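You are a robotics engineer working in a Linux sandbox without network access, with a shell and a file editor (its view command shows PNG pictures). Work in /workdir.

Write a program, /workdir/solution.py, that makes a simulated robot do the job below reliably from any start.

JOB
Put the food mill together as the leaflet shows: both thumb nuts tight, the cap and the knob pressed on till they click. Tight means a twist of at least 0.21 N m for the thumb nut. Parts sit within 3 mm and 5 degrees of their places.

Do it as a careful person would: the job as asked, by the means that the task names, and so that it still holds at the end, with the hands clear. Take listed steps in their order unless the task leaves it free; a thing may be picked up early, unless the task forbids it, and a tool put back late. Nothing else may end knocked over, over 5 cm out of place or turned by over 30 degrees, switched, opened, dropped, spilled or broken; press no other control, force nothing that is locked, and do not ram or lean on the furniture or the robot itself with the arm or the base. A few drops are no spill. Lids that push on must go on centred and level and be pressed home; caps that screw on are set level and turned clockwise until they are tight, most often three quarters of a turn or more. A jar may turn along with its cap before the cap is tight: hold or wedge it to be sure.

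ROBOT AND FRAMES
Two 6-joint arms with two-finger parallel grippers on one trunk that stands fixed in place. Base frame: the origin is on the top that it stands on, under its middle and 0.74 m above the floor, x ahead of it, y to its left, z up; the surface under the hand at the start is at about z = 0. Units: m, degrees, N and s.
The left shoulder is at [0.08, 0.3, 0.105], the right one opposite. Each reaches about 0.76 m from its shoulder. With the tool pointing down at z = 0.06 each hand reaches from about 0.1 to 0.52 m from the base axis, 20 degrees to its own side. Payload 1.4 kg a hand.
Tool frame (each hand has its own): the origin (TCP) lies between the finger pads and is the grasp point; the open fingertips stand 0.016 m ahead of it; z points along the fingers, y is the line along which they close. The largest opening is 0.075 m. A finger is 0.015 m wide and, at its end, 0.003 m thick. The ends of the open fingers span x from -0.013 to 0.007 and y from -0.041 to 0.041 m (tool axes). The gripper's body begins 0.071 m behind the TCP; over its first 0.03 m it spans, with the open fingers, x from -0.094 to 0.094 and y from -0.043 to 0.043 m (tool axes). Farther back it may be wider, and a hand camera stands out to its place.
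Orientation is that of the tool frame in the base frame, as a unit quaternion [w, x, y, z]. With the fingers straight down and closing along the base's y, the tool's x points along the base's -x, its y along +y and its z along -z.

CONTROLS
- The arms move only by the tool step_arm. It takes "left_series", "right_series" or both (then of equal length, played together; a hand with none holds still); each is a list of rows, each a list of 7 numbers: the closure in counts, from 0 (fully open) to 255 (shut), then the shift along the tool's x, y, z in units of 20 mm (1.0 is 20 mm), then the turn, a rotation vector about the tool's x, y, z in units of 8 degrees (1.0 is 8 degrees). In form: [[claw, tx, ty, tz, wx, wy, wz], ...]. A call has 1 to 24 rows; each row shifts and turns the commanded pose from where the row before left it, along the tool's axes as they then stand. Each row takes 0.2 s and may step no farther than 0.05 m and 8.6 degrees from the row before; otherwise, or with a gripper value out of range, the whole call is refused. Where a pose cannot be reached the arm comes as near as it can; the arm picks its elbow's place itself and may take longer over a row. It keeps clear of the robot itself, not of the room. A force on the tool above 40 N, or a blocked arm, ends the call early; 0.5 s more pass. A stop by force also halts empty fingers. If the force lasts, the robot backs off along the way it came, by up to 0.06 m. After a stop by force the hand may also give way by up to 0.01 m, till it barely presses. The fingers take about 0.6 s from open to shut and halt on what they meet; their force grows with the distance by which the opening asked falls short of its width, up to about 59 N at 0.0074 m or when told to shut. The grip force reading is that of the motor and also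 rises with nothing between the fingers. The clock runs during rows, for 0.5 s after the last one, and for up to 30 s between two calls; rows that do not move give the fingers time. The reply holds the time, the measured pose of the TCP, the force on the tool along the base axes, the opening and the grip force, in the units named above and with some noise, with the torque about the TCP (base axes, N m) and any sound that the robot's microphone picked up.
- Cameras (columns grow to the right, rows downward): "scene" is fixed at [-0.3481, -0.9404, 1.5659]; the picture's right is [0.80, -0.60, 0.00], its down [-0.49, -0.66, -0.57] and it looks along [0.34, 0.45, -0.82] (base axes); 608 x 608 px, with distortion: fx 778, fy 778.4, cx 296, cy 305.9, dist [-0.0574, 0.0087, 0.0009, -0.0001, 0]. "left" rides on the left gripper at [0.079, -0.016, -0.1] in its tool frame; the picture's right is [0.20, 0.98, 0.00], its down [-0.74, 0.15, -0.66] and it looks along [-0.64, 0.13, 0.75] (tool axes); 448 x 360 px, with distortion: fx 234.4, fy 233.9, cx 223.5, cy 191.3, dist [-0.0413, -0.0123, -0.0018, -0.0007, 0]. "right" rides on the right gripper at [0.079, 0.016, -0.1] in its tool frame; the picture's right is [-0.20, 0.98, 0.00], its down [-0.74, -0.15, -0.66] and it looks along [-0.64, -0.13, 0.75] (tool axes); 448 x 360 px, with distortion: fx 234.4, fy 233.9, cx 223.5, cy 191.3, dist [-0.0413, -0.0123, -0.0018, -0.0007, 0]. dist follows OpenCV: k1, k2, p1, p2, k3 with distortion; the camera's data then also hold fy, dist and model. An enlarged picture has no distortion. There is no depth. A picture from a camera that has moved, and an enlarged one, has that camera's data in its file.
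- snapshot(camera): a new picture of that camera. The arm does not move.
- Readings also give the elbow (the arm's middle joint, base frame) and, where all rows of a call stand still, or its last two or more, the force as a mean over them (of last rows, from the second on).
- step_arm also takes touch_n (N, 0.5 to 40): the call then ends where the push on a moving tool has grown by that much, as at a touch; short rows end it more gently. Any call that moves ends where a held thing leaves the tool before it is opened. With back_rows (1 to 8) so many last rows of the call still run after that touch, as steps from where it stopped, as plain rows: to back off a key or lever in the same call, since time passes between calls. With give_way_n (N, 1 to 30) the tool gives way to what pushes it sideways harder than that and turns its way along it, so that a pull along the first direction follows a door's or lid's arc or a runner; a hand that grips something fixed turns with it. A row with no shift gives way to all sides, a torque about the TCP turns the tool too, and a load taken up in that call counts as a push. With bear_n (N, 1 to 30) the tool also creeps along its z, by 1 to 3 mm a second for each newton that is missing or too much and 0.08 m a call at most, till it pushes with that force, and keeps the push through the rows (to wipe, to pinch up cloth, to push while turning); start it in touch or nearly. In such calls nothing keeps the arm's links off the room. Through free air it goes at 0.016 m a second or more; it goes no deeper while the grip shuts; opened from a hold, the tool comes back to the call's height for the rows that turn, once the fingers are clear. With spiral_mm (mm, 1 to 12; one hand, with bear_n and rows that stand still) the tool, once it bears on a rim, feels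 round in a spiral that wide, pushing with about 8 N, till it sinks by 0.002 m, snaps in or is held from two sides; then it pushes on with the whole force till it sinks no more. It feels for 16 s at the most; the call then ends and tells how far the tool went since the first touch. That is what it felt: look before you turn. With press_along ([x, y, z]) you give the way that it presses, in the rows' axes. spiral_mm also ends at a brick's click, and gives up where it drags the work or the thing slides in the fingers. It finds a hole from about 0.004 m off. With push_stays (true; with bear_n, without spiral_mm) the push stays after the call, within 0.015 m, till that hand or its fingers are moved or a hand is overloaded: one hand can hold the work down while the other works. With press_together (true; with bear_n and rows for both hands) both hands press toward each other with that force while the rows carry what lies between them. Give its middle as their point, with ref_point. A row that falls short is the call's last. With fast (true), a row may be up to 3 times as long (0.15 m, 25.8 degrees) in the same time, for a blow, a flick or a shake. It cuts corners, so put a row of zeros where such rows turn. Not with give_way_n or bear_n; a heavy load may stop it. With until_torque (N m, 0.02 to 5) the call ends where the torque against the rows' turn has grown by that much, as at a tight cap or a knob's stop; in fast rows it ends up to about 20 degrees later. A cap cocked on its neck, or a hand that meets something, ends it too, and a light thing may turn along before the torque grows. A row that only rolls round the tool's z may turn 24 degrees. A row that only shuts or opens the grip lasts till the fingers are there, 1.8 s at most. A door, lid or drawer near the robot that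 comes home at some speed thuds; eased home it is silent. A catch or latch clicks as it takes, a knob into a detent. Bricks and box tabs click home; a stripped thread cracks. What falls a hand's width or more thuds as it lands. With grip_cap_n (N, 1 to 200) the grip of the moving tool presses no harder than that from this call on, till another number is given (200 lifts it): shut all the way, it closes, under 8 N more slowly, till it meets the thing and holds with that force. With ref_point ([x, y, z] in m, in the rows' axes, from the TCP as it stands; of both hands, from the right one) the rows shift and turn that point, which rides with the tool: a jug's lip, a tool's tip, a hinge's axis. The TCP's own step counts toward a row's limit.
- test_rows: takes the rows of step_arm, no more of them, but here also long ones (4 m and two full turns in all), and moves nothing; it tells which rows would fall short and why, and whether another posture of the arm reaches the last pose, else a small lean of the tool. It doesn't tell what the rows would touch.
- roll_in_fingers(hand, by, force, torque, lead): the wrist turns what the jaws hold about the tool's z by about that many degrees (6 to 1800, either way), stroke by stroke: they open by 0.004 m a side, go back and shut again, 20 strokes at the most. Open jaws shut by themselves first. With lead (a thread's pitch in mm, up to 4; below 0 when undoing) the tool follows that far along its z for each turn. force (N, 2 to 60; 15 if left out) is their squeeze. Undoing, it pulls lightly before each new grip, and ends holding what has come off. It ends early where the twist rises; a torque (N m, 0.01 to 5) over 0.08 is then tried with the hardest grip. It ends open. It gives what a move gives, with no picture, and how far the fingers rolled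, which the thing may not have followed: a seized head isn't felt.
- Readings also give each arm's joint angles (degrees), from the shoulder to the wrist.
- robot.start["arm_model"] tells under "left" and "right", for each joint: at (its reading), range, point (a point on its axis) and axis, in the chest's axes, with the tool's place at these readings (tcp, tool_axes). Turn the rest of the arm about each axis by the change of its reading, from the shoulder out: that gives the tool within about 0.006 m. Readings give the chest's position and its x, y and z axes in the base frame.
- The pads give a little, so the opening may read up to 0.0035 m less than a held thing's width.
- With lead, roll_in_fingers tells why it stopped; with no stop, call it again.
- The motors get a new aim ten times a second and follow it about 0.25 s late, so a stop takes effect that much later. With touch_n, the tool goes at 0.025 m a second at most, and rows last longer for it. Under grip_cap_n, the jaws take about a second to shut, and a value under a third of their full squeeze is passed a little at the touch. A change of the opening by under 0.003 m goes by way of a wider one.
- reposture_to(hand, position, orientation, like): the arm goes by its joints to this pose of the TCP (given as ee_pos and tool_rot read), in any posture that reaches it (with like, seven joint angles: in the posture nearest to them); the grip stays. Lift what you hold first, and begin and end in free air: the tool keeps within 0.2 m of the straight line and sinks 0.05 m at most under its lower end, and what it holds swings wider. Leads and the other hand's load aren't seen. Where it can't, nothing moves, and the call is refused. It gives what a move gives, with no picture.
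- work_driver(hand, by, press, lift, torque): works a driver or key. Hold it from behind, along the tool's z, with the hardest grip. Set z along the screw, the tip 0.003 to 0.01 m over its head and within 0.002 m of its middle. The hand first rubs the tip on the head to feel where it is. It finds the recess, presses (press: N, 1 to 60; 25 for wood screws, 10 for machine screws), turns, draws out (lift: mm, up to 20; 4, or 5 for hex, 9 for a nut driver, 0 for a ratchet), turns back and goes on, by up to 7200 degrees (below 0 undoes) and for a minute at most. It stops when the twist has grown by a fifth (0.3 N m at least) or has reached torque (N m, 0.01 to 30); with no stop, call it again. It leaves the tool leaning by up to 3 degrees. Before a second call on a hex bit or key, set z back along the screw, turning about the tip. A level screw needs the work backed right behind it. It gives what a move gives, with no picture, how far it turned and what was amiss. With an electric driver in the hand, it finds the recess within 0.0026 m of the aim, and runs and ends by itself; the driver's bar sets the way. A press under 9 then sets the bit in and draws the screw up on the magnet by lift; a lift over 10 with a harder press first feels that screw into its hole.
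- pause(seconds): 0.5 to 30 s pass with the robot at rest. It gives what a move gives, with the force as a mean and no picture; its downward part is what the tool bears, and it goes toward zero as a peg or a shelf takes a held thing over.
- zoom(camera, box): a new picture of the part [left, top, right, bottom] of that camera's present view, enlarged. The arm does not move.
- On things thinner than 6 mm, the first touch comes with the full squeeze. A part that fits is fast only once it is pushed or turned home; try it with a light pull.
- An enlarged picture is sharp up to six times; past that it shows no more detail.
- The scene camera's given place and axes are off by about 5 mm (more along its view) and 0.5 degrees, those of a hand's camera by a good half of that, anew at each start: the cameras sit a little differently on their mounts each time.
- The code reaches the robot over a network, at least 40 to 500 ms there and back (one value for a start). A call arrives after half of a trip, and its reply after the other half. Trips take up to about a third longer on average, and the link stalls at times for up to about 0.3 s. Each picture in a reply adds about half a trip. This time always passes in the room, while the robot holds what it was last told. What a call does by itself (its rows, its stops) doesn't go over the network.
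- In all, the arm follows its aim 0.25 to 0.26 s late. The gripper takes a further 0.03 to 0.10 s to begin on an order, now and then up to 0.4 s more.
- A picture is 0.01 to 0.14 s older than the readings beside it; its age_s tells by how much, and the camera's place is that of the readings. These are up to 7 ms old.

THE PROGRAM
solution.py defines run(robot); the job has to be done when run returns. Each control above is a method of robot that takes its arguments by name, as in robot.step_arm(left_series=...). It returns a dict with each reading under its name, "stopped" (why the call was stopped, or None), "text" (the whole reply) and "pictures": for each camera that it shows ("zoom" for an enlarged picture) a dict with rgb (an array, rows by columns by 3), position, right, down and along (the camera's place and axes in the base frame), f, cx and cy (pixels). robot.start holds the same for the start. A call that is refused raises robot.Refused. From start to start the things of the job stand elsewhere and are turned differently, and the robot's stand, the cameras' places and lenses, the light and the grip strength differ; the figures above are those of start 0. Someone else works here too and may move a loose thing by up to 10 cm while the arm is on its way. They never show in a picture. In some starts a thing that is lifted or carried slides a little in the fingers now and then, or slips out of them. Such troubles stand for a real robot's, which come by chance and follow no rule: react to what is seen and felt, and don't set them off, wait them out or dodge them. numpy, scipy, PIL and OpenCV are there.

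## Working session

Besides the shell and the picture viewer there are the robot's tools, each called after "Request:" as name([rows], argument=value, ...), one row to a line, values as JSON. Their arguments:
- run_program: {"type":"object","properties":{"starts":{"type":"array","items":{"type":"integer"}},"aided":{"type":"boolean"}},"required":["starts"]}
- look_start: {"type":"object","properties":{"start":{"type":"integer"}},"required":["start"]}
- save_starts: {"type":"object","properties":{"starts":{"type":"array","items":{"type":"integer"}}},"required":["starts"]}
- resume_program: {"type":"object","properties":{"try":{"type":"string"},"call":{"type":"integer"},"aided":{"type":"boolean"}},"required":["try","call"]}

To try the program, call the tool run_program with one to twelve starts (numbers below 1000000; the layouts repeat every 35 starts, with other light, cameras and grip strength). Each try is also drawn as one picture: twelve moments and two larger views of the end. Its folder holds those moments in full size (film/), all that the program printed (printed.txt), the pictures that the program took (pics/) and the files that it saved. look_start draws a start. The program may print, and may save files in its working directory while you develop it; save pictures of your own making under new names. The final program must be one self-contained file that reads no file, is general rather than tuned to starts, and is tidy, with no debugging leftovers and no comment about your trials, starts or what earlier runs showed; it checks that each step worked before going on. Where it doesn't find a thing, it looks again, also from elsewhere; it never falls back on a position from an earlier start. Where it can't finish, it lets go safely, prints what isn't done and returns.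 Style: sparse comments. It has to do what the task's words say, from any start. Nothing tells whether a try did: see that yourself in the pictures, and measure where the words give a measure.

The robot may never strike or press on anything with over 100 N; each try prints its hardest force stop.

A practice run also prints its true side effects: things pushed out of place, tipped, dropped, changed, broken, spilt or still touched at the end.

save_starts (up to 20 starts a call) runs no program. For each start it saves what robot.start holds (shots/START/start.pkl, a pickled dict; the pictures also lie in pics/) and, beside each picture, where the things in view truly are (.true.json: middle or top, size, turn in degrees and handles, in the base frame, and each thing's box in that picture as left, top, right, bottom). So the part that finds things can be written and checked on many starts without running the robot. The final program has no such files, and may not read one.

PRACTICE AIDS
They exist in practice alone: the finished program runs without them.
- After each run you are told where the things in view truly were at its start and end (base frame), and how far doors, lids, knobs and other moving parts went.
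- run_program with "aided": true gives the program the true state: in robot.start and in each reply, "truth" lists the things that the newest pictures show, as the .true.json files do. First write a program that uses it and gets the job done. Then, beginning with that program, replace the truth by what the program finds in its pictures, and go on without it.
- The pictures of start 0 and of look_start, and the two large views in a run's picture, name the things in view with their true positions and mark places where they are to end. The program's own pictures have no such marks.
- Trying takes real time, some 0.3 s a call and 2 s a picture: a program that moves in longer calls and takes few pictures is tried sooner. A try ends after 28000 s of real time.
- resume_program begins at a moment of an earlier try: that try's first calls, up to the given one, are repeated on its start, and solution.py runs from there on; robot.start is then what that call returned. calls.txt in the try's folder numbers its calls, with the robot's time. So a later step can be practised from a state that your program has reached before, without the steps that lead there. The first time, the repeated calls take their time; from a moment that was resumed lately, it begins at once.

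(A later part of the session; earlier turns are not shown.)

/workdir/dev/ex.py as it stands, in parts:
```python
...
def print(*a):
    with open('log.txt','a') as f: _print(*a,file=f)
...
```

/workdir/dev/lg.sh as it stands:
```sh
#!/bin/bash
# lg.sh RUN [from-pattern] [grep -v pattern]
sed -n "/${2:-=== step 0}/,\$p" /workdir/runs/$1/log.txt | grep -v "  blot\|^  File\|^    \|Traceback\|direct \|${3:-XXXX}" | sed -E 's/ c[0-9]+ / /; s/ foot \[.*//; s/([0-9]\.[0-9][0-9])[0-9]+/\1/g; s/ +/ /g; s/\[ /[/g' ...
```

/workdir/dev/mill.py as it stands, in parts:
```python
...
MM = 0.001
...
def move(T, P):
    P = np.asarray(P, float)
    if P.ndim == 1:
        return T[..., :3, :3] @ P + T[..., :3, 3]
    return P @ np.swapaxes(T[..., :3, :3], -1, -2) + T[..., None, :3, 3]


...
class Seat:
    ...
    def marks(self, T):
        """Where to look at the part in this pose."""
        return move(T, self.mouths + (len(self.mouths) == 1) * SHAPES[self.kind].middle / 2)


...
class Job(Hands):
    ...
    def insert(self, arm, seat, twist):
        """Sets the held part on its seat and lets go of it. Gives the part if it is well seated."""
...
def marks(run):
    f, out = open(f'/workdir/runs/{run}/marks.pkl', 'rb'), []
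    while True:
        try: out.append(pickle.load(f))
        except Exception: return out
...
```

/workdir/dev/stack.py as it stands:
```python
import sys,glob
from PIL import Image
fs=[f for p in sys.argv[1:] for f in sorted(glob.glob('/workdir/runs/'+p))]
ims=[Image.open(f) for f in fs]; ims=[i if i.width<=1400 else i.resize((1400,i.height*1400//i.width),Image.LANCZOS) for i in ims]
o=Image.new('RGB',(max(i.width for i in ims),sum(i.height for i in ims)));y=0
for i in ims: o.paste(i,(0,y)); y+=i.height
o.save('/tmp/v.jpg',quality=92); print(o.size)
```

```bash
cd /workdir; W=135 dev/lg.sh 027_start223 "=== step 7" "held\|ground" | sed -n '1,/=== step 8/p' | head -150
```

```text
 705.5 #497 === step 7 bridge
 721.9 #507 inspect bridge 0.79 [0.41 -0.01 0.03 ] [1.70 2.87 0.72] 2.31
 721.9 #507 plan bridge 2.55 right True pitch 10.00 False None
 732.0 #512 pregrasp bridge 0.79 [-1.85 2.77 0.02] [3.47]
 736.2 #515 at grasp [-0.30 -0.82 -0.38] [-3.5 -2.1 0. ]
 737.5 #516 gripped 27.80 [-1.11 -1.32 -0.32]
 741.0 #519 in hand bridge 0.95 moved [1.17 -1.16 1.28] [1.12 -0.51 -0.49] [0.14]
 741.0 #520 stack [np.float64(0.87)] [-0.05 0.37] -0.21
 755.2 #531 measure bridge [2, 2, 1] 0.85 0.77 moved [-0.11 1. -0.47] [0.49 0.65 -0.08] st [-0.2 1.1 2.1]
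 758.0 #538 measure bridge [3, 2, 1] 0.88 0.78 moved [-0.10 -1.34 0.46] [-0.10 0.23 0.10] st [-0.7 1. 2.5]
 765.9 #544 line up 2.67 [4.27 0.62] settled 0.41
 768.5 #545 slid 18.00 15.09 [102.9 -1.3 -101.1 -1.2] [1.2 1.5 -0.1]
 771.4 #547 slid 6.37 12.21 [102.2 -0.5 -101.8 -0.4] [2. 1.3 6.6]
 777.9 #549 rubbed 12.21 12.90 0.56 [2.2 2.1 5.5]
 779.9 #550 slid 4.90 12.63 [101.5 -0.6 -102.5 -1.3] [0.2 0. 5.1]
 785.9 #555 pecked 12.63 [-0.4 1. ] [102.4 0.2 15.3]
 788.5 #556 slid 4.63 12.78 [101.7 0.1 -102.3 -0.2] [0.9 1.5 5.7]
 795.0 #558 rubbed 12.78 12.56 2.27 [-4.4 -5.1 0.1]
 797.1 #559 slid 4.56 12.82 [100.8 -0.3 -103.2 -1.5] [0.3 1.7 8.2]
 803.1 #564 pecked 12.82 [0. 1.3] [102.7 0.2 15. ]
 805.7 #565 slid 4.82 12.67 [101.6 -0.3 -102.4 -0.7] [2.1 1.3 6.5]
 812.2 #567 rubbed 12.67 12.84 2.13 [0.8 0.6 5.3]
 814.4 #568 slid 4.84 12.39 [102. 1. -102. 0.6] [-2.9 0.5 4. ]
 820.4 #573 pecked 12.39 [-1.4 0.6] [101.6 -0.9 15.1]
 823.0 #574 slid 4.39 11.88 [100.9 -1.3 -103.1 -0.8] [0.3 0.2 5. ]
 823.0 #579 measure bridge [2, 2, 1] 0.87 0.78 moved [-0.03 -0.30 0.52] [-0.81 -0.03 0.22] st [-1.7 1.3 2.3]
 823.0 #579 reached 12.81
 831.5 #588 measure bridge [2, 2, 1] 0.91 0.76 moved [-0.17 0.08 -0.02] [-0.72 -0.15 0.07] st [-2.8 1.5 2.9]
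 835.5 #591 line up 0.70 [3.71 2.53] settled 0.60
 838.3 #592 slid 18.00 14.55 [103.6 -1.1 -100.4 -0.4] [0.6 2.6 0.1]
 841.2 #594 slid 5.40 12.88 [102.9 -0.1 -101.1 -0.1] [-0.3 1.8 5. ]
 847.7 #596 rubbed 12.88 13.55 0.78 [1.9 3.3 5.4]
 849.9 #597 slid 5.55 12.50 [101.3 -0.5 -102.7 -0.3] [-0.6 -0.8 4.2]
 854.9 #601 pecked 12.50 [-0.3 0.8] [102.1 0.4 15.2]
 857.5 #602 slid 4.50 13.32 [101.4 0.6 -102.6 0.5] [0.9 0.9 5.9]
 864.1 #604 rubbed 13.32 13.22 1.08 [0.6 1.6 5.2]
 866.1 #605 slid 5.22 12.86 [101.7 0.3 -102.3 0.9] [0. 0.1 5.1]
 870.9 #609 pecked 12.86 [1.2 1.1] [103. 1.4 14.7]
 873.5 #610 slid 4.86 13.19 [102.7 0.9 -101.2 0.4] [0.9 -0.1 4.2]
 880.0 #612 rubbed 13.19 13.43 0.38 [1.4 2.4 4.9]
 882.2 #613 slid 5.43 13.41 [101.1 0.3 -102.8 -0. ] [0.2 0.4 7.1]
 888.2 #618 pecked 13.41 [-0.6 -1.4] [101.2 -1.8 15.3]
 890.5 #619 slid 5.41 13.13 [100.7 -1.9 -103.2 -0.5] [0.7 1.2 6.4]
 890.5 #624 measure bridge [2, 2, 1] 0.88 0.75 moved [-0.32 0.05 0.36] [0.02 -0.12 0.08] st [-3.5 2.9 2.8]
 890.5 #624 reached 13.55
 898.5 #632 measure bridge [2, 2, 1] 0.91 0.77 moved [0.07 -0.13 -0.16] [0.56 0.23 -0.21] st [-2.8 1.4 3. ]
 903.5 #636 line up 1.72 [4.06 1.46] settled 0.60
 906.3 #637 slid 18.00 14.01 [102.2 -1.1 -101.8 -1.5] [2.6 3.1 1.8]
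 909.2 #639 slid 4.42 13.22 [101.8 -0.1 -102.2 -0.3] [0.8 1.7 7.6]
 915.7 #641 rubbed 13.22 13.21 1.72 [-1.4 -2.9 -0.3]
 917.9 #642 slid 5.21 12.84 [101.1 -0.2 -102.9 -1.1] [1.2 0.1 6.7]
 923.7 #647 pecked 12.84 [0.7 0.5] [103. 0.2 13.7]
 926.1 #648 slid 4.84 13.20 [102.1 0. -101.9 0.3] [2.3 2.7 5.3]
 932.6 #650 rubbed 13.20 13.22 0.48 [1.5 0.3 2.2]
 934.8 #651 slid 5.22 12.87 [102.1 0.5 -101.9 0.8] [-0.4 -0.1 4.5]
 938.9 #654 pecked 12.87 [0.6 -1.9] [102.2 -1.8 15.2]
 941.4 #655 slid 4.87 13.39 [101.4 -2.3 -102.6 -2.8] [2.1 1.9 4.3]
 947.9 #657 rubbed 13.39 12.83 0.90 [-2. -1.9 0.2]
 950.1 #658 slid 4.83 13.11 [101.3 -1. -102.7 -1. ] [-0.9 -0.8 4.3]
 954.2 #661 pecked 13.11 [1. -1.3] [102.8 -1.1 15.5]
 956.8 #662 slid 5.11 12.84 [102.1 -1.1 -101.9 -0.8] [1. 1.8 3.1]
 956.8 #667 measure bridge [2, 2, 1] 0.90 0.76 moved [0.34 -0.03 -0.22] [0.26 -0.34 0.04] st [-2.7 1.9 2.2]
 956.8 #667 reached 13.90
 964.1 #669 TROUBLE the bridge does not go down onto its seat 
 978.8 #676 stack [np.float64(0.89)] [0.34 0.27] 0.12
 994.2 #687 measure bridge [2, 2, 1] 0.80 0.77 moved [-0.16 0.28 -0.13] [0.73 0.06 -0.12] st [-1.8 2.6 2.3]
 998.0 #694 measure bridge [2, 2, 1] 0.86 0.78 moved [0.36 -0.09 -0.64] [-0.47 0.40 0.16] st [-2.1 1.8 2.3]
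1001.1 #696 line up 1.30 [6.15 2.64] settled 0.39
1003.6 #697 slid 18.00 17.61 [102.5 -0.9 -101.5 -1. ] [1.6 1.6 -0.5]
1006.3 #699 slid 9.61 12.53 [101.6 -0.8 -102.4 -1.3] [0.8 -0.1 3. ]
1009.3 #701 slid 1.76 12.66 [101.8 -0.5 -102.2 -1. ] [1.2 1.3 8.1]
1015.8 #703 rubbed 12.66 12.08 1.73 [-2.9 -2.5 1.1]
1017.9 #704 slid 4.08 12.38 [102.4 0.6 -101.5 1.2] [-1. 0.1 6.5]
1024.2 #709 pecked 12.38 [-0.4 0.8] [101.9 1. 13.5]
1026.7 #710 slid 4.38 12.64 [102.2 1.4 -101.8 0.2] [1.2 1. 6.3]
1033.4 #712 rubbed 12.64 12.54 1.26 [0.3 -2.6 1.3]
1035.3 #713 slid 4.54 12.06 [101.7 0.9 -102.3 -1.1] [1.3 0.1 5.7]
1039.3 #716 pecked 12.06 [0.8 -0.1] [103. -0.6 15.1]
1041.8 #717 slid 4.06 13.10 [102.9 -0.7 -101.1 -0.2] [1.7 1.1 5.2]
1048.4 #719 rubbed 13.10 13.07 1.76 [0.5 0.5 3.2]
1050.5 #720 slid 5.07 12.81 [102.1 -0.3 -101.8 0.2] [0.8 1.3 6.9]
1056.8 #725 pecked 12.81 [-1.5 0.5] [101.9 -0.7 13.9]
1059.3 #726 slid 4.81 12.60 [101.3 -0.9 -102.7 0.1] [1.9 0.3 5.8]
1059.3 #731 measure bridge [2, 2, 1] 0.85 0.76 moved [-0.57 -0.25 0.73] [-0.41 -0.03 0.16] st [-2.8 1.7 2.4]
1059.3 #731 reached 13.51
1067.3 #739 measure bridge [2, 2, 1] 0.90 0.74 moved [-0.09 0.22 0.46] [-0.03 -0.33 -0.07] st [-2.6 1.2 3.4]
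1070.4 #741 line up 0.93 [2.91 2.19] settled 0.34
1073.2 #742 slid 18.00 14.34 [102.4 -0.3 -101.5 -1.1] [1.2 1.6 -0.4]
1076.1 #744 slid 5.01 12.87 [102. -0.2 -102. -0.7] [0.7 1.9 5.7]
1082.7 #746 rubbed 12.87 13.37 0.46 [-3. -3.5 0.7]
1084.9 #747 slid 5.37 12.62 [101.4 -0.6 -102.6 -1.1] [0.8 0.4 6.8]
1090.9 #752 pecked 12.62 [0.4 0.8] [102.5 0.2 13.5]
1093.2 #753 slid 4.62 12.75 [102.6 0.3 -101.4 0.5] [0.3 0.6 6.8]
1099.8 #755 rubbed 12.75 13.09 1.06 [-3.2 -4. 1.8]
1101.9 #756 slid 5.09 12.81 [102.5 0.4 -101.4 0.9] [0.2 0.1 5.3]
1107.9 #761 pecked 12.81 [-1.2 0.4] [101.6 -0.8 13.3]
1110.3 #762 slid 4.81 12.82 [101.3 -1. -102.7 -0. ] [0.7 1.8 5.6]
1116.8 #764 rubbed 12.82 12.88 1.53 [-2. -1.7 1.2]
1119.0 #765 slid 4.88 11.88 [101.5 -0.6 -102.5 0.4] [0.3 -0.1 7. ]
1124.9 #770 pecked 11.88 [-0.7 1. ] [102.5 0.5 13.7]
1127.5 #771 slid 3.88 12.04 [101.8 0. -102.2 -1.1] [1.1 1. 5.4]
1127.5 #776 measure bridge [2, 2, 1] 0.90 0.74 moved [0.25 -0.13 0.20] [-0.04 -0.31 -0.08 ] st [-2.4 1.6 2.8]
1127.5 #776 reached 13.16
1135.3 #784 measure bridge [2, 2, 1] 0.90 0.76 moved [0.02 0.13 -0.31] [0.34 0.41 -0.18 ] st [-2.2 0.7 2.9]
1138.4 #786 line up 1.01 [4.03 1.17 ] settled 0.42
1141.1 #787 slid 18.00 28.11 [100.7 0.9 -103.2 0.9] [2.3 3.5 7.5]
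1147.6 #789 rubbed 28.11 28.80 4.00 [-3.5 -3.7 -1.5]
1150.0 #790 slid 20.80 28.69 [98.6 1.8 -105.4 1.8] [0.9 -0.4 3.5]
1156.2 #795 pecked 28.69 [0.7 -0.1] [101.4 0.6 30.1]
1158.8 #796 slid 20.69 28.86 [99.6 2.3 -104.4 1.6] [0.6 1.8 5.8]
1165.3 #798 rubbed 28.86 19.34 2.13 [2.8 4.2 0.2]
1167.3 #799 slid 11.34 13.55 [102.9 0.1 -101.1 0.2] [1.2 2.2 4.3]
1169.2 #800 slid 3.60 14.13 [102.1 -0.4 -101.9 -0.4] [1.2 2. 5.7]
1175.8 #802 rubbed 14.13 14.06 0.43 [-1.9 0.2 2.5]
1177.9 #803 slid 6.06 13.56 [101.8 -0.4 -102.1 -0.8] [-0.5 -0.5 2.8]
1184.0 #808 pecked 13.56 [-0.4 0.6] [103.2 0.2 14.6]
1186.5 #809 slid 5.56 13.05 [102. -0.8 -102. -1.2] [1.1 0.8 6.9]
1193.0 #811 rubbed 13.05 13.55 0.28 [-3.7 -2.5 -0.1]
1195.2 #812 slid 5.55 12.93 [102. -0.3 -102. -0.3] [-0.6 1.2 6.1]
1201.2 #817 pecked 12.93 [-0.2 0.9] [102. -0.4 14.6]
1203.8 #818 slid 4.93 13.94 [102.5 0.2 -101.5 0.1] [0.2 0.1 5.1]
1210.3 #820 rubbed 13.94 13.70 2.41 [1.2 -0.3 3.7]
1212.3 #821 slid 5.70 13.69 [101.1 -0.7 -102.9 -2.1] [0.4 -0.1 5.5]
1218.3 #826 pecked 13.69 [-1.4 0.7] [101.8 -0.1 15.5]
1220.8 #827 slid 5.69 13.31 [100.9 -0.7 -103.1 -1.1] [1.5 0.6 5.1]
1220.8 #832 measure bridge [2, 2, 1] 0.90 0.78 moved [0.11 -0.22 -0.34] [-0.36 0.76 0.31] st [-3.2 1.4 2.3]
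1220.8 #832 reached 12.77
1228.6 #835 TROUBLE the bridge does not go down onto its seat 
1241.7 #842 in hand bridge 0.96 moved [0.44 0.83 -0.89] [0.78 -0.61 -0.22] [-0.10]
1256.5 #855 inspect bridge 0.63 [0.41 -0.00 0.03] [0.67 -0.70 -0.16] 1.38
1256.5 #855 plan bridge 3.09 left True pitch 15.00 False None
1267.1 #859 pregrasp bridge 0.80 [-1.06 -2.83 0.07] [-0.20]
1273.3 #864 at grasp [1.04 0.08 -0.89 ] [1.3 -1.5 -0.5]
1274.5 #865 gripped 27.60 [0.53 -0.42 -1.18]
1278.0 #868 in hand bridge 0.94 moved [1.01 1.16 -0.14] [-1.29 -0.49 0.13] [-0.09]
1278.0 #869 stack [np.float64(0.86)] [0.11 -0.00] 0.00
1290.5 #881 measure bridge [3, 2, 2] 0.88 0.79 moved [0.36 -0.79 -0.27] [0.29 0.25 -0.25] st [-0.2 1. 0.7]
1294.2 #889 measure bridge [3, 2, 2] 0.88 0.78 moved [-0.11 0.02 0.13 ] [-0.02 -0.11 -0.01] st [0.9 1.3 0.9]
1299.7 #893 line up 1.07 [-1.1 3.17] settled 0.57
1302.4 #894 slid 18.00 26.63 [101.3 -1. -102.7 -0.8] [2.5 -3. 6.4]
1309.0 #896 rubbed 26.63 16.56 2.70 [1.2 -1.2 0. ]
1310.9 #897 slid 8.56 12.91 [102.6 -0.1 -101.4 -0.4] [1.8 -1.7 4.3]
1312.9 #898 slid 2.44 13.43 [103.1 -0.8 -100.9 -0.7] [0.7 -0.9 6.6]
1319.4 #900 rubbed 13.43 12.67 2.67 [2. -2. 5.9]
1321.4 #901 slid 4.67 12.67 [102.9 0.4 -101.1 -0.2] [0.9 -2.5 7.4]
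1327.3 #906 pecked 12.67 [-0.9 0.4] [101.8 -0.3 12. ]
1329.7 #907 slid 4.67 3.52 [102. 0.3 -102. 0.2] [1.5 -1.7 -0.3]
1331.7 #908 slid -4.00 0.89 [102.2 0.4 -101.8 0.3] [0.7 -2.2 5.9]
1336.1 #917 measure bridge [3, 2, 1] 0.95 0.76 moved [-0.45 -0.04 0.48] [0.30 0.58 0.05] st [0.7 1.4 1.1]
1336.1 #917 seated? bridge 0.95 0.29 [0.40 0.51] 0.03
```

```bash
cd /workdir; W=135 dev/lg.sh 027_start228 "=== step 10" "held\|ground" | sed -n '1,/=== step 11/p' | head -90; ls runs/027_start228/fits | awk -F_ '$1>885 && $1<1140' | tr '\n' ' '; ls runs/027_start228/cp_*
```

```text
1505.6 #869 === step 10 crank
1518.7 #877 inspect crank 0.79 [0.39 -0.43 0.04] [-2.18 -3.07 4.70] 0.90
1518.7 #877 plan crank 3.41 right True pitch 20.00 False None
1525.2 #880 pregrasp crank 0.76 [-0.01 0.30 -0.02 ] [-1.25]
1531.2 #884 at grasp [0.47 0.05 -0.93] [1.9 -1.9 1. ]
1532.5 #885 gripped 23.10 [0.17 0.45 -0.93]
1536.5 #888 in hand crank 0.91 moved [1.64 0.20 -0.73] [0.18 -0.54 -0.50] [-0.30]
1536.5 #889 stack [] [0. 0.] -0.00
1552.9 #900 inspect crank 0.02 [0.39 -0.17 0.04] [-2.27 18.02 12.54] 0.50
1572.8 #910 searched crank look_around 6 []
1581.7 #916 inspect crank 0.81 [0.40 -0.3 0.02] [-0.05 -0.99 -0.32] 0.58
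1581.7 #916 no plan
1584.0 #917 nudge [0.4 -0.3 0.03] [0.34 -0.31 0.04] [0.39 -0.30 0.04] [0. 0. -1.]
1610.8 #921 nudged [-0.05 0.97 0.65] [-1.2 -0.4 -1.2]
1621.8 #929 scan crank [0.40 -0.3 0.03 ] 0.70 [0.40 -0.30 0.03] 0.21 [0.41 -0.30 0.02] 0.38 [0.40 -0.31 0.03] 0.29 0.69
1621.8 #929 inspect crank 0.69 [0.40 -0.3 0.03 ] [-28.52 -8.58 0.12 ] 1.02
1621.8 #929 plan crank 10.76 right False pitch 0.00 False None
1633.6 #934 pregrasp crank 0.75 [-1.34 1.00 -0.01] [-1.93]
1640.7 #939 at grasp [0.22 -0.27 -1.08] [-1.2 -0.5 -0.7]
1642.1 #940 gripped 23.20 [0.61 -0.07 -1.08]
1646.0 #943 in hand crank 0.81 moved [1.79 0.27 -1.21] [0.08 -0.33 -0.09] [-0.44]
1652.5 #946 in hand crank 0.85 moved [0.24 0.87 -2.19] [-0.12 1.48 0.28] [0.01]
1668.5 #958 inspect crank 0.80 [0.35 -0.3 0.02] [-1.07 0.78 -1.60] 0.87
1668.5 #958 no plan
1671.2 #959 nudge [0.35 -0.29 0.03 ] [0.32 -0.27 0.04] [0.36 -0.30 0.04] [0. 0. -1.]
1697.6 #962 nudged [0.33 -0.58 0.82] [-2.7 0. 0. ]
1707.1 #970 inspect crank 0.05 [0.38 -0.31 0.03] [-1.12 2.09 2.06] 0.73
1725.2 #979 searched crank look_around 6 []
1736.9 #985 inspect crank 0.81 [0.36 -0.3 0.02] [1.21 1.93 -0.32] 0.51
1736.9 #985 no plan
1739.0 #986 nudge [0.36 -0.3 0.03] [0.33 -0.30 0.04] [0.37 -0.29 0.04] [0. 0. -1.]
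1771.7 #991 nudged [-1.64 0.56 -0.98] [-2.1 -1.2 -0.1]
1781.2 #999 inspect crank 0.76 [0.39 -0.29 0.03 ] [-4.40 -4.47 -0.29] 0.26
1781.2 #999 no plan
1783.3 #1000 nudge [0.39 -0.29 0.03 ] [0.35 -0.28 0.04] [0.39 -0.29 0.04] [-0. 0. -1.]
1807.7 #1003 nudged [-0.23 -0.45 0.86] [-2. -1.1 -1.1]
1817.6 #1011 inspect crank 0.08 [0.41 -0.29 0.03] [-11.62 14.79 1.03] 4.91
1838.9 #1022 searched crank look_around 6 []
1847.0 #1028 inspect crank 0.72 [0.39 -0.29 0.03 ] [-0.08 1.81 0.45] 0.22
1847.0 #1028 no plan
1849.0 #1029 nudge [0.38 -0.29 0.03 ] [0.35 -0.28 0.04] [0.39 -0.29 0.04] [-0. 0. -1.]
1871.3 #1033 nudged [0.40 -1.21 1.26] [-2. 0.4 0.6]
1881.2 #1041 inspect crank 0.26 [0.40 -0.29 0.01] [-19.64 5.69 -13.41] 3.40
1897.8 #1051 searched crank look_around 6 []
1906.5 #1058 inspect crank 0.81 [0.39 -0.29 0.02] [0.40 0.61 -0.71] 0.25
1906.5 #1058 no plan
1908.7 #1059 nudge [0.39 -0.29 0.03 ] [0.36 -0.29 0.04] [0.40 -0.29 0.04] [-0. -0. -1.]
1932.0 #1062 nudged [0.76 -1.65 1.58 ] [-1.9 -0.1 -0.3]
1942.1 #1070 inspect crank 0.08 [0.41 -0.28 0.03] [-8.77 8.12 3.21] 1.04
1962.5 #1080 searched crank look_around 6 []
1970.9 #1086 inspect crank 0.76 [0.39 -0.29 0.02] [-0.63 1.34 0.07] 0.27
1970.9 #1086 no plan
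1972.9 #1087 nudge [0.39 -0.29 0.03 ] [0.35 -0.28 0.04] [0.39 -0.29 0.04] [-0. 0. -1.]
1994.3 #1091 nudged [1.07 -0.70 0.16] [-2. 0.2 0.2]
2004.3 #1099 inspect crank 0.18 [0.40 -0.29 0.01] [-18.23 5.38 -14.08] 1.81
2020.0 #1110 searched crank look_around 6 []
2028.2 #1116 inspect crank 0.75 [0.39 -0.29 0.02] [0.53 1.30 -0.48] 0.55
2028.2 #1116 no plan
2030.2 #1117 nudge [0.39 -0.29 0.03 ] [0.36 -0.30 0.04] [0.41 -0.29 0.04] [0. 0. -1.]
2051.8 #1120 nudged [0.56 -0.24 0.79] [-2.7 -0.4 -1.4]
2062.7 #1128 inspect crank 0.74 [0.41 -0.29 0.03] [-14.70 -4.97 0.78 ] 0.15
2062.7 #1128 plan crank 7.20 right True pitch 0.00 False None
2067.7 #1131 pregrasp crank 0.70 [0.25 -0.64 0.02] [-2.70]
2072.8 #1134 at grasp [-0.66 -0.62 -0.56] [1.7 -0.4 1.4]
2074.1 #1135 gripped 23.30 [-0.87 0.47 -1.06]
2077.9 #1138 in hand crank 0.80 moved [-0.51 2.90 -1.43] [0.99 -0.35 -0.66] [-1.47]
2077.9 #1139 stack [] [0. 0.] -0.00
2094.9 #1148 measure crank [1, 1, 1] 0.77 0.78 moved [0.69 0.17 -0.16] [-0.07 0.20 0.15] st [0.7 -1.6 0.3]
2097.4 #1152 measure crank [1, 1, 1] 0.72 0.66 moved [-0.28 -0.45 -0.09] [0.19 -0.30 -0.02] st [0.4 -1.5 0.1]
2099.9 #1153 line up 0.10 [8.29] settled 0.37
2102.4 #1154 slid 14.40 12.98 [1.7 -0.4] [-1.3 -2.1 -1.6]
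2105.5 #1156 slid 4.98 4.18 [0.5 0.6] [0.2 0.1 -0.4]
2107.4 #1157 slid -4.00 -0.50 [-0.9 -0.1] [0.8 1.2 5.4]
2112.2 #1163 measure crank [1, 1, 1] 0.71 0.83 moved [0.18 0.10 1.02] [-0.13 -1.35 0.37] st [-0.1 0. 0.3]
2112.2 #1163 seated? crank 0.71 0.70 [0.36] 1.62
2112.2 #1163 TRUE 
2112.2 #1163 === step 11 knob
0888_hand_crank.jpg 0900_inspect_crank.jpg 0916_inspect_crank.jpg 0929_inspect_crank.jpg 0934_pregrasp_crank.jpg 0943_hand_crank.jpg 0946_hand_crank.jpg 0958_inspect_crank.jpg 0970_inspect_crank.jpg 0985_inspect_crank.jpg 0999_inspect_crank.jpg 1011_inspect_crank.jpg 1028_inspect_crank.jpg 1041_inspect_crank.jpg 1058_inspect_crank.jpg 1070_inspect_crank.jpg 1086_inspect_crank.jpg 1099_inspect_crank.jpg 1116_inspect_crank.jpg 1128_inspect_crank.jpg 1131_pregrasp_crank.jpg 1138_hand_crank.jpg ls: cannot access 'runs/027_start228/cp_*': No such file or directory
```

```bash
cd /workdir; sed -n '/^ROD_X/,$p' src/20_shapes.py | head -90; for s in 222 223 229 226 220; do echo "--- $s"; W=110 dev/lg.sh 027_start$s "=== step 3" | sed -n '1,/=== step 7/p' | grep "=== step\|seated?\|slid\|pecked\|rubbed" | tail -22; done | cut -c1-100
```

```text
ROD_X, ROD_TOP, BOARD_TOP, FOOT_TOP = 102, 153.2, 16, 28
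FOOT_PLATE = box(-124.5, 124.5, -69.5, 69.5, BOARD_TOP, FOOT_TOP, 24)
FOOT_RING = lathe((52.5, FOOT_TOP), (50.5, 33), (48.5, 33), (46.5, FOOT_TOP), (47.5, 23), n=48, hollow=True)
RODS = [lathe((3.9, FOOT_TOP), (3.9, 151.5), (2.9, ROD_TOP), n=16, x=x) for x in (-ROD_X, ROD_X)]
BOARD = Mesh(box(-408, 408, -88, 218, 0, BOARD_TOP))
FOOT = Mesh(FOOT_PLATE, FOOT_RING, *RODS)
NUTS = [Mesh(loft(ring(4.3, 0, 48), ring(8.85, 0, 48), ring(8.85, 3.8, 48), ring(lobes, 5, 48), ring(lobes, 17, 48),
                  ring(4.3, 18, 48), hollow=True))
        for lobes in 14.4 + 0.52 * np.cos(np.add.outer(range(4), range(48)) * np.pi / 2)]      # one for each phase of the lobes
EARS = box(81, 117, -15, 15, 56, 59), box(-117, -81, -15, 15, 56, 59), bore(5, 56, 59, ROD_X), bore(5, 56, 59, -ROD_X)

SHAPES = {
    'tube': Mesh(lathe((4.55, 0), (10.86, 0), (10.86, 95), (4.55, 95), hollow=True)),
    'bowl': Mesh(lathe((41.6, 0), (55.9, 12), (62.4, 26), (69.9, 44.7), (68.6, 46), (59.4, 26), (52.9, 13),
                       (42.3, 4), n=48)),
    'hopper': Mesh(lathe((41.9, 0), (49.8, 0), (49.8, 10.6), (81.2, 58.9), (78.5, 59), (48, 10.6), (48, 3.3),
                         (41.9, 3.3), n=48, hollow=True), *EARS),
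    'sieve': Mesh(lathe((47, 0), (47, 2.7), n=48), lathe((6.1, 2.7), (6.1, 19.7), (4.2, 23.5), n=16)),
    'paddle': Mesh(lathe((11.9, 0), (11.9, 24.5), (10.9, 25.5), n=24), lathe((6.4, 25.5), (6.4, 64.2), (5.6, 65), n=20),
                   box(-4, 4, -4, 4, 65, 76.2), lathe((2.9, 76.2), (2.9, 86.3), (1.8, 87.4), n=16), blade(0), blade(180)),
    'bush': Mesh(lathe((7.2, 0), (11.9, 0), (11.9, 27), (7.2, 27), hollow=True)),
    'bridge': Mesh(box(-117, 117, -13.85, 13.85, 0, 10),
                   bore(4.7, 0, 10, ROD_X), bore(4.7, 0, 10, -ROD_X), bore(7.75, 0, 10, 0)),
    'nut': NUTS[0],
    'crank': Mesh(loft(rect(-4.93, 4.93, -4.93, 4.93, 0, 0.05), rect(-12, 72.3, -12.1, 12.1, 0, 6),
                       rect(-12, 72.3, -12.1, 12.1, 10.9, 6), rect(-4.93, 4.93, -4.93, 4.93, 10.9, 0.05), hollow=True),
                  lathe((4.46, 10.9), (4.46, 29.8), (3.2, 31), n=16, x=62.4)),
    'knob': Mesh(lathe((4.5, 15), (4.5, 0), (10.9, 0), (10.9, 7), (14.4, 16), (14.9, 22), (14.9, 34), (13.7, 38.5),
                       (10.8, 41), (6, 42))),
    'cap': Mesh(lathe((3.25, 9), (3.25, 0), (10.9, 0), (10.9, 13), (10.5, 15), (9.3, 16.4), (7, 17))),
}
TRIMS = {'hopper': Mesh(*EARS), 'paddle': Mesh(blade(0), blade(180)), 'crank': SHAPES['crank']}     # what shows a spin
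--- 222
 397.3 #252 === step 3 hopper
 463.7 #304 slid 20.50 18.30 [101.2 -1.6 -102.8 -1.6] [-0.3 -0.3 -1. ]
 466.4 #306 slid 10.14 8.75 [101.1 -0.9 -102.9 -1.1] [-0.3 -1.3 -1.4]
 469.4 #308 slid -4.00 -1.03 [102.1 0.1 -101.9 0.2] [-0.2 -2.4 2.2]
 473.9 #316 seated? hopper 0.81 1.36 [-0.44 -0.67] 0.27
 473.9 #316 === step 4 sieve
 542.9 #366 slid 4.00 1.92 [2.1 1. ] [-0.5 0.6 0.8]
 547.4 #372 seated? sieve 0.77 2.34 [1.41] 1.43
 547.4 #372 === step 5 paddle
 606.8 #422 slid 12.50 5.95 [-0.4 -1.4] [2.7 -3. 1.5]
 609.1 #423 slid -4.00 -0.73 [-0.2 -0.6] [0.8 -2.5 3.7]
 613.6 #430 seated? paddle 0.83 0.61 [-1.54] 0.35
 613.6 #430 === step 6 bush
 663.6 #468 slid 54.00 52.02 [0.8 0.7] [2.1 0.5 0.3]
 666.5 #470 slid 44.02 42.62 [0.5 -0.2] [0.8 1.3 1.4]
 668.7 #471 slid 27.12 27.55 [-0.8 0.3] [1.5 1.1 1.7]
 671.6 #472 slid 0.00 -0.37 [0.7 0. ] [1.5 2. 0.6]
 676.1 #478 seated? bush 0.90 0.80 [-0.82] 0.28
 676.1 #478 === step 7 bridge
--- 223
 436.2 #286 === step 3 hopper
 498.9 #340 slid 20.50 17.50 [101.1 -2.6 -102.9 -2.2] [0.3 -0.8 -1.4]
 501.6 #342 slid 8.70 5.95 [101.2 -2.2 -102.7 -1.4] [0.4 -0.9 -0.9]
 503.6 #343 slid -4.00 -0.58 [101.6 -0.6 -102.4 -0.6] [-1.7 -1.3 3.7]
 508.1 #351 seated? hopper 0.77 0.71 [0.75 0.90] 0.16
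 508.1 #351 === step 4 sieve
 559.6 #389 slid 4.00 3.95 [0.9 -0.3] [1.6 -3.7 1.6]
 561.4 #390 slid -4.00 -0.38 [0.8 1.3] [1.8 -1.7 5.7]
 565.9 #396 seated? sieve 0.89 1.93 [0.32] 0.23
 565.9 #396 === step 5 paddle
 625.2 #439 slid 12.50 10.04 [-0.4 -0.3] [1.1 -2.3 1.3]
 627.1 #440 slid 1.68 -0.15 [-0.3 -0.1] [2.1 -2.1 1.3]
 631.6 #447 seated? paddle 0.78 0.54 [-0.28] 0.29
 631.6 #447 === step 6 bush
 693.9 #489 slid 54.00 51.02 [-0.8 -0.4] [1.3 0.9 1.2]
 696.0 #490 slid 42.24 39.62 [-0.2 0.5] [2.2 2.6 2.2]
 698.6 #491 slid 21.72 17.91 [-0.3 -0.2] [1.3 2.2 1.4]
 701.2 #492 slid -4.00 0.03 [-0.1 -0.6] [0.7 1.3 3.5]
 705.5 #497 seated? bush 0.94 0.95 [-0.26] 1.88
 705.5 #497 === step 7 bridge
--- 229
 482.7 #273 slid 20.50 19.92 [104.5 -0.5 -99.5 0.1] [2. 0.3 -0.5]
 485.8 #275 slid 11.92 14.43 [101.6 -0. -102.4 -0.2] [0.9 -3.5 1.5]
 487.9 #276 slid 3.18 3.89 [103.8 -0.3 -100.1 0.3] [0.3 -0.5 0.3]
 489.9 #277 slid -4.00 0.34 [101.5 -0.1 -102.5 0.1] [-0.6 -1.8 5.4]
 495.1 #285 seated? hopper 0.84 0.66 [0.57 0.79] 0.31
 495.1 #285 === step 4 sieve
 646.3 #372 slid 4.00 4.23 [0.5 -1.1] [-0.3 -0.4 -0.1]
 648.2 #373 slid -3.76 -0.24 [0.7 0. ] [1.5 0.8 5.4]
 653.2 #378 seated? sieve 0.93 0.75 [-0.23] 0.68
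 653.2 #378 === step 5 paddle
 731.0 #428 slid 12.50 11.50 [-0.7 -2.2] [2.1 -1.1 0.5]
 734.4 #430 slid 3.50 3.19 [-0.1 -1.9] [0.7 0.1 0.3]
 736.4 #431 slid -4.00 0.27 [-0.2 -0.7] [-0.1 0.4 6. ]
 741.6 #437 seated? paddle 0.86 0.20 [-0.10] 0.19
 741.6 #437 === step 6 bush
 860.5 #505 slid 54.00 53.29 [-0.3 -0.4] [1.2 -0.2 1.3]
 862.6 #506 slid 45.29 44.39 [-0.8 0.2] [1.9 0.8 0.9]
 865.0 #507 slid 30.31 29.77 [0.4 0.7] [1.6 1.4 1. ]
 867.9 #508 slid 3.99 4.45 [-1. -0.4] [2.7 -0.6 0.9]
 869.8 #509 slid -4.00 -0.18 [-0.2 -0.1] [0.1 0.9 4.7]
 874.9 #514 seated? bush 0.94 0.47 [-0.32] 0.62
 874.9 #514 === step 7 bridge
--- 226
 490.2 #295 slid 20.50 18.27 [104.1 -1.5 -99.9 -1.1] [1.6 -0.7 -0.5]
 493.2 #297 slid 10.09 13.44 [101.5 -0.9 -102.5 -0.5] [-1.6 -1.5 5.4]
 496.4 #299 slid 1.40 12.81 [101.6 0.6 -102.4 -0.9] [-2.4 -2.8 11. ]
 503.2 #301 rubbed 12.81 1.30 1.14 [-1.3 0.8 -0.3]
 508.5 #309 seated? hopper 0.82 1.34 [0.65 0.85] 0.41
 508.5 #309 === step 4 sieve
 577.8 #351 slid 4.00 4.40 [0. -0.7] [0.3 -0.1 0.5]
 579.7 #352 slid -3.59 0.02 [-0.1 -1.5] [1.1 1.1 5.1]
 584.5 #358 seated? sieve 0.92 1.30 [-0.09] 0.68
 584.5 #358 === step 5 paddle
 666.0 #412 slid 12.50 11.53 [0.5 -1.1] [0.6 0.2 0.8]
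 668.9 #414 slid 3.53 2.01 [0.9 -2.9] [1.8 1.8 0.8]
 671.0 #415 slid -4.00 0.15 [-0.1 0.1] [-0.7 0.5 4.5]
 676.3 #422 seated? paddle 0.76 0.96 [-0.05] 0.25
 676.3 #422 === step 6 bush
 736.4 #458 slid 54.00 53.58 [0.7 -0.8] [0.7 0.4 2.1]
 739.4 #460 slid 45.58 46.36 [-0.2 -0.5] [0.7 0.2 0.9]
 741.7 #461 slid 33.85 33.24 [-0. -0.4] [1.8 0.3 2.1]
 744.4 #462 slid 10.24 9.82 [0.5 0.1] [0.1 0.2 0.6]
 746.6 #463 slid -4.00 0.37 [-0.1 0.2] [1. -0.1 5. ]
 751.5 #469 seated? bush 0.95 0.56 [-0.36] 0.84
 751.5 #469 === step 7 bridge
--- 220
 396.5 #242 === step 3 hopper
 474.4 #300 slid 20.50 18.72 [103.8 -0.7 -100.2 -0.8] [1.6 0.2 -1.4]
 477.2 #302 slid 10.72 13.18 [104.2 -0.8 -99.8 0.1] [-0.4 0.7 2.5]
 480.2 #304 slid 0.93 0.96 [104. -0.6 -100. 0. ] [1.7 0.5 0.1]
 485.3 #313 seated? hopper 0.79 2.01 [0.41 -0.56] 0.27
 485.3 #313 === step 4 sieve
 549.7 #355 slid 4.00 2.55 [-0.1 1. ] [1.3 0.8 -0.3]
 551.6 #356 slid -4.00 -0.25 [-0.1 0.3] [2.1 1.3 6.8]
 556.3 #362 seated? sieve 0.94 1.05 [-0.30] 0.40
 556.3 #362 === step 5 paddle
 615.3 #403 slid 12.50 12.16 [1.4 -1. ] [1.1 1. 0.9]
 618.2 #405 slid 4.16 2.98 [0.3 -1.5] [1.8 -0.2 1.7]
 620.0 #406 slid -4.00 0.02 [0.6 -0.9] [0.9 -0.1 5.1]
 624.7 #413 seated? paddle 0.79 0.89 [0.05] 0.08
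 624.7 #413 === step 6 bush
 690.2 #458 slid 54.00 53.86 [0.1 -1.7] [1.1 0.5 1.1]
 693.2 #460 slid 45.86 45.38 [0.6 -1.5] [1.5 -1.4 1.6]
 696.5 #462 slid 32.09 34.77 [-0.5 1.4] [0.1 -0.4 1.9]
 700.0 #464 slid 12.98 13.10 [-0.4 0. ] [1.2 -1. 1.2]
 702.4 #465 slid -4.00 0.19 [-0. 0.5] [-0.6 -0.3 4.9]
 707.3 #471 seated? bush 0.90 0.65 [-0.61] 0.67
 707.3 #471 === step 7 bridge
```

```bash
cd /workdir; python dev/stack.py 'runs/027_start223/fits/0538*' 'runs/027_start223/fits/0579*'; for d in runs/02[4-7]_*; do n=$(sed -n '/=== step 7/,/=== step 8/p' $d/log.txt | grep -c "pecked\|rubbed"); h=$(sed -n '/=== step 7/,/=== step 8/p' $d/log.txt | grep "pecked\|rubbed" | awk '{printf "%s%.0f ", substr($4,1,1), $5}' | cut -c1-70); echo "$d $n $h"; done
```

```text
runs/024_start26 0 
runs/024_start27 2 r11 r2 
runs/024_start28 1 r11 
runs/024_start29 0 
runs/024_start30 7 r26 p25 r12 p11 r12 p11 r11 
runs/024_start31 0 
runs/024_start32 3 r27 r9 r6 
runs/024_start33 0 
runs/024_start34 0 
runs/024_start37 0 
runs/024_start45 0 
runs/024_start51 0 
runs/025_start120 1 r4 
runs/025_start122 0 
runs/025_start38 1 r4 
runs/025_start39 3 r24 r14 p13 
runs/025_start40 1 r10 
runs/025_start41 0 
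runs/025_start43 1 r10 
runs/025_start44 1 r11 
runs/025_start64 0 
runs/025_start65 0 
runs/025_start68 17 r17 r7 p5 r5 r12 p13 r13 p13 r13 p13 r18 r9 p8 r8 p6 r6 r8 
runs/025_start71 2 r14 p13 
runs/026_start116 0 
runs/026_start118 0 
runs/026_start155 0 
runs/026_start157 0 
runs/027_start210 0 
runs/027_start212 0 
runs/027_start217 1 r11 
runs/027_start220 1 r10 
runs/027_start221 0 
runs/027_start222 4 r12 p12 r12 p12 
runs/027_start223 42 r12 p13 r13 p13 r13 p12 r13 p13 r13 p13 r13 p13 r13 p13 r13 p13 r13 p1
runs/027_start224 1 r7 
runs/027_start226 1 r12 
runs/027_start228 1 r5 
runs/027_start229 0 
runs/027_start230 2 r12 p12 Traceback (most recent call last):
  File "/workdir/dev/stack.py", line 5, in <module>
    o=Image.new('RGB',(max(i.width for i in ims),sum(i.height for i in ims)));y=0
                       ~~~^^^^^^^^^^^^^^^^^^^^^^
ValueError: max() iterable argument is empty
```

```bash
cd /workdir; cat > /tmp/off.py <<'EOF'
import sys; sys.path.insert(0,'/workdir/dev')
from mill import *
TR={210:(0,0,0,0),212:(-1,1,-1,2),217:(-1,-1,-1,-1),220:(-2,0,-2,0),221:(0,-1,-1,-1),222:(-1,3,0,2),223:(1,3,1,3),224:(-1,-1,-1,0),226:(1,-1,2,-1),228:(0,1,0,1),229:(-1,2,-1,2),230:(-1,0,-2,0)}
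for s,t in TR.items():
    M=marks(f'027_start{s}'); out=[]
    for want in (5,6,7):
        m=[m for m in M if len(m[2]['mounted'])==want][0]; L=m[2]
        P={L['parts'][i][0]:L['parts'][i][1] for i in L['mounted']}
        c=L['foot'][:3,3]
        out.append(' '.join(f"{k[0]}{np.round((move(P[k],[0,0,z*MM])-c)[:2]/MM,1)}" for k,z in (('sieve',10),('paddle',65),('bush',14)) if k in P))
    print(s,'true sieve',t[:2],'paddle',t[2:],'|',' | '.join(out))
EOF
timeout 200 python /tmp/off.py; cat src/40_arm.py | sed -n '/def send/,$p'
```

```text
210 true sieve (0, 0) paddle (0, 0) | s[0.9 0.1] | s[0.8 0.6] p[2.4 0.8] | s[ 0.1 -0. ] p[ 0.8 -1.1] b[ 0.4 -1. ]
212 true sieve (-1, 1) paddle (-1, 2) | s[0.  0.3] | s[-1.5  1.1] p[-1.4  2.3] | s[-1.7  0.3] p[-1.1  0.2] b[-0.7  0.7]
217 true sieve (-1, -1) paddle (-1, -1) | s[ 0.6 -0.9] | s[-0.5 -1.2] p[-0.  -0.6] | s[-0.1 -1.6] p[ 0.6 -1.4] b[ 1.1 -1.3]
220 true sieve (-2, 0) paddle (-2, 0) | s[-0.4  0.3] | s[-1.3  0.2] p[-1.9 -0.3] | s[-0.7  0.5] p[-1.   0.2] b[-1.5  0.8]
221 true sieve (0, -1) paddle (-1, -1) | s[1.2 0. ] | s[ 0.5 -0.7] p[ 0.2 -0.4] | s[ 0.8 -0.8] p[ 0.4 -0.6] b[-0.4 -1. ]
222 true sieve (-1, 3) paddle (0, 2) | s[0.4 3.1] | s[0.4 2.4] p[0.5 2.8] | s[0.4 1.7] p[1.  0.7] b[0.4 0.1]
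223 true sieve (1, 3) paddle (1, 3) | s[-0.1  2.6] | s[0.4 2.5] p[1.  3.2] | s[0.9 2.1] p[1.5 2.3] b[0.3 2. ]
224 true sieve (-1, -1) paddle (-1, 0) | s[ 0.8 -0.8] | s[-0.  -0.6] p[-0.5 -0.3] | s[-0.3 -0.6] p[-1.1 -0.4] b[-1.6 -1. ]
226 true sieve (1, -1) paddle (2, -1) | s[2.3 1. ] | s[2.  0.2] p[ 3.5 -0.7] | s[1.9 1. ] p[3.2 1. ] b[3.1 1.2]
228 true sieve (0, 1) paddle (0, 1) | s[1.3 1.5] | s[1.8 1.2] p[ 1.5 -0.4] | s[2.  1.5] p[2.  0.3] b[ 1.6 -0.5]
229 true sieve (-1, 2) paddle (-1, 2) | s[0.5 1.1] | s[-0.1  1.4] p[0.6 1.3] | s[-0.3  2. ] p[0.6 2. ] b[-0.3  2.4]
230 true sieve (-1, 0) paddle (-2, 0) | s[0.  0.7] | s[-0.8  0.3] p[-1.3  0.5] | s[-1.   0.6] p[-1.4  1. ] b[-2.2  1. ]
    def send(self, aims, **options):
        """Plays joint aims (as read) as rows; a row that would be too long is divided."""
        corners, most = np.vstack([self.aim, aims]), 3 if options.get('fast') else 1
        poses = self.chain(corners)[-1]
        steps = inv(poses[:-1]) @ poses[1:]
        counts = np.maximum(norm(steps[:, :3, 3], axis=1) / 0.049, norm(rotvec(steps), axis=1) / (8.45 * DEG)) / most
        counts = np.where(counts < 1, 1, 1.2 * counts + 1).astype(int)
        aims = np.vstack([np.linspace(a, b, n + 1)[1:] for a, b, n in zip(corners, aims, counts)])
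        self.rows += len(aims)
        for first in range(0, len(aims), 24):
            reply = self.call('step_arm', **self.series(aims[first:first + 24]), **options)
            self.aim = aims[first:first + 24][-1]
            if reply['stopped'] or 'out of reach' in reply['text']:
                self.aim, self.adrift = self.reading.copy(), True
                break
        if 'left the tool' in (reply['stopped'] or ''):
            raise Slip(f'the {self.name} hand lost what it held')
        return reply

    def trace(self, path, **options):
        """One row for each of these joint angles, leading each joint by its friction."""
        last, lead, aims = self.reading, self.aim - self.reading, []
        for q in path - self.offset:
            lead = np.clip(lead + 2.0 * (q - last), np.minimum(lead, -BAND), np.maximum(lead, BAND))
            lead = lead if len(path) < 3 else (lead + np.clip(lead, -BAND, BAND)) / 2
            aims.append(np.clip(q + lead, LOW + 0.2 * DEG, HIGH - 0.2 * DEG))
            last = q
        return self.send(np.array(aims), **options)

    def glide(self, path, pace=1.0, **options):
        """Goes smoothly from where the arm is through these joint angles."""
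        corners = np.vstack([self.q, path])
        at = np.linspace(0, len(corners) - 1, 8 * len(corners) + 40)
        dense = np.transpose([np.interp(at, range(len(corners)), joint) for joint in corners.T])
        poses = self.tool(dense)
        effort = np.max([norm(np.diff(poses[:, :3, 3], axis=0), axis=1) / 0.04, abs(np.diff(dense, axis=0)).max(1) / (7 * DEG),
                         norm(rotvec(inv(poses[:-1]) @ poses[1:]), axis=1) / (6.8 * DEG)], axis=0)
        done = np.r_[0, np.cumsum(effort + 1e-9)]
        count = int(np.ceil(done[-1] / pace))
        strides = np.r_[0.2, 0.55, np.ones(count - 1), 0.6, 0.3, 0.1] if count > 1 else np.ones(2)
        marks = np.cumsum(strides) / strides.sum() * done[-1]
        return self.trace(np.transpose([np.interp(marks, done, joint) for joint in dense.T]), **options)

    def straight(self, T, pace=0.3, **options):
        path = self.solve(between(self.tool(), T, np.linspace(0, 1, 9)[1:]))
        if np.isnan(path).any():
            raise Trouble('a pose is out of reach')
        return self.glide(path, pace, **options)

    def settle(self, T, points=((0, 0, 0),), sideways=0.8 * MM, height=1.5 * MM, tries=6):
        """Corrects till these points of the tool are as near to their places as asked."""
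        for attempt in range(tries + 1):
            off = move(T, points) - move(self.tool(), points)
            error = norm(off[:, :2], axis=1).max()
            if attempt == tries or max(error / sideways, abs(off[:, 2]).max() / height) < 1 + 0.12 * attempt:
                return error
            self.straight(T)

    def strain(self):
        """How far the tool is held back from where it is told to be."""
        return norm((self.tool(self.aim) - self.tool(self.reading))[:3, 3])

    def relax(self):
        """In touch: takes the push off."""
        for _ in range(2):
            if (abs(self.aim - self.reading) > 1.5 * BAND).any():
                self.send(np.linspace(self.aim, self.reading, 4)[1:])

    def anchor(self):
        """In free air: sets the robot's commanded pose anew. It is unknown after a stop, and strays over many rows."""
        if self.adrift or self.rows > 50:
            q, sign = np.clip(self.reading if self.adrift else self.aim, LOW + DEG / 2, HIGH - DEG / 2), -self.side
            T, j, self.adrift, self.rows = self.chain(q)[-1], q / DEG, False, 0
            with suppress(Trouble):
                self.call('reposture_to', hand=self.name, position=(T[:3, 3] - self.drift).tolist(),
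                          orientation=np.roll(Rotation.from_matrix(T[:3, :3]).as_quat(), 1).tolist(),
                          like=[sign * j[0], j[1], 0.0, j[2], j[3], sign * j[4] + 90, sign * j[5]])
                self.aim = q

    def grip(self, width, **options):
        self.claw = int(round(255 * (1 - np.clip(width / OPENING, 0, 1))))
        return self.send(np.array([self.aim] * 2), **options)
```

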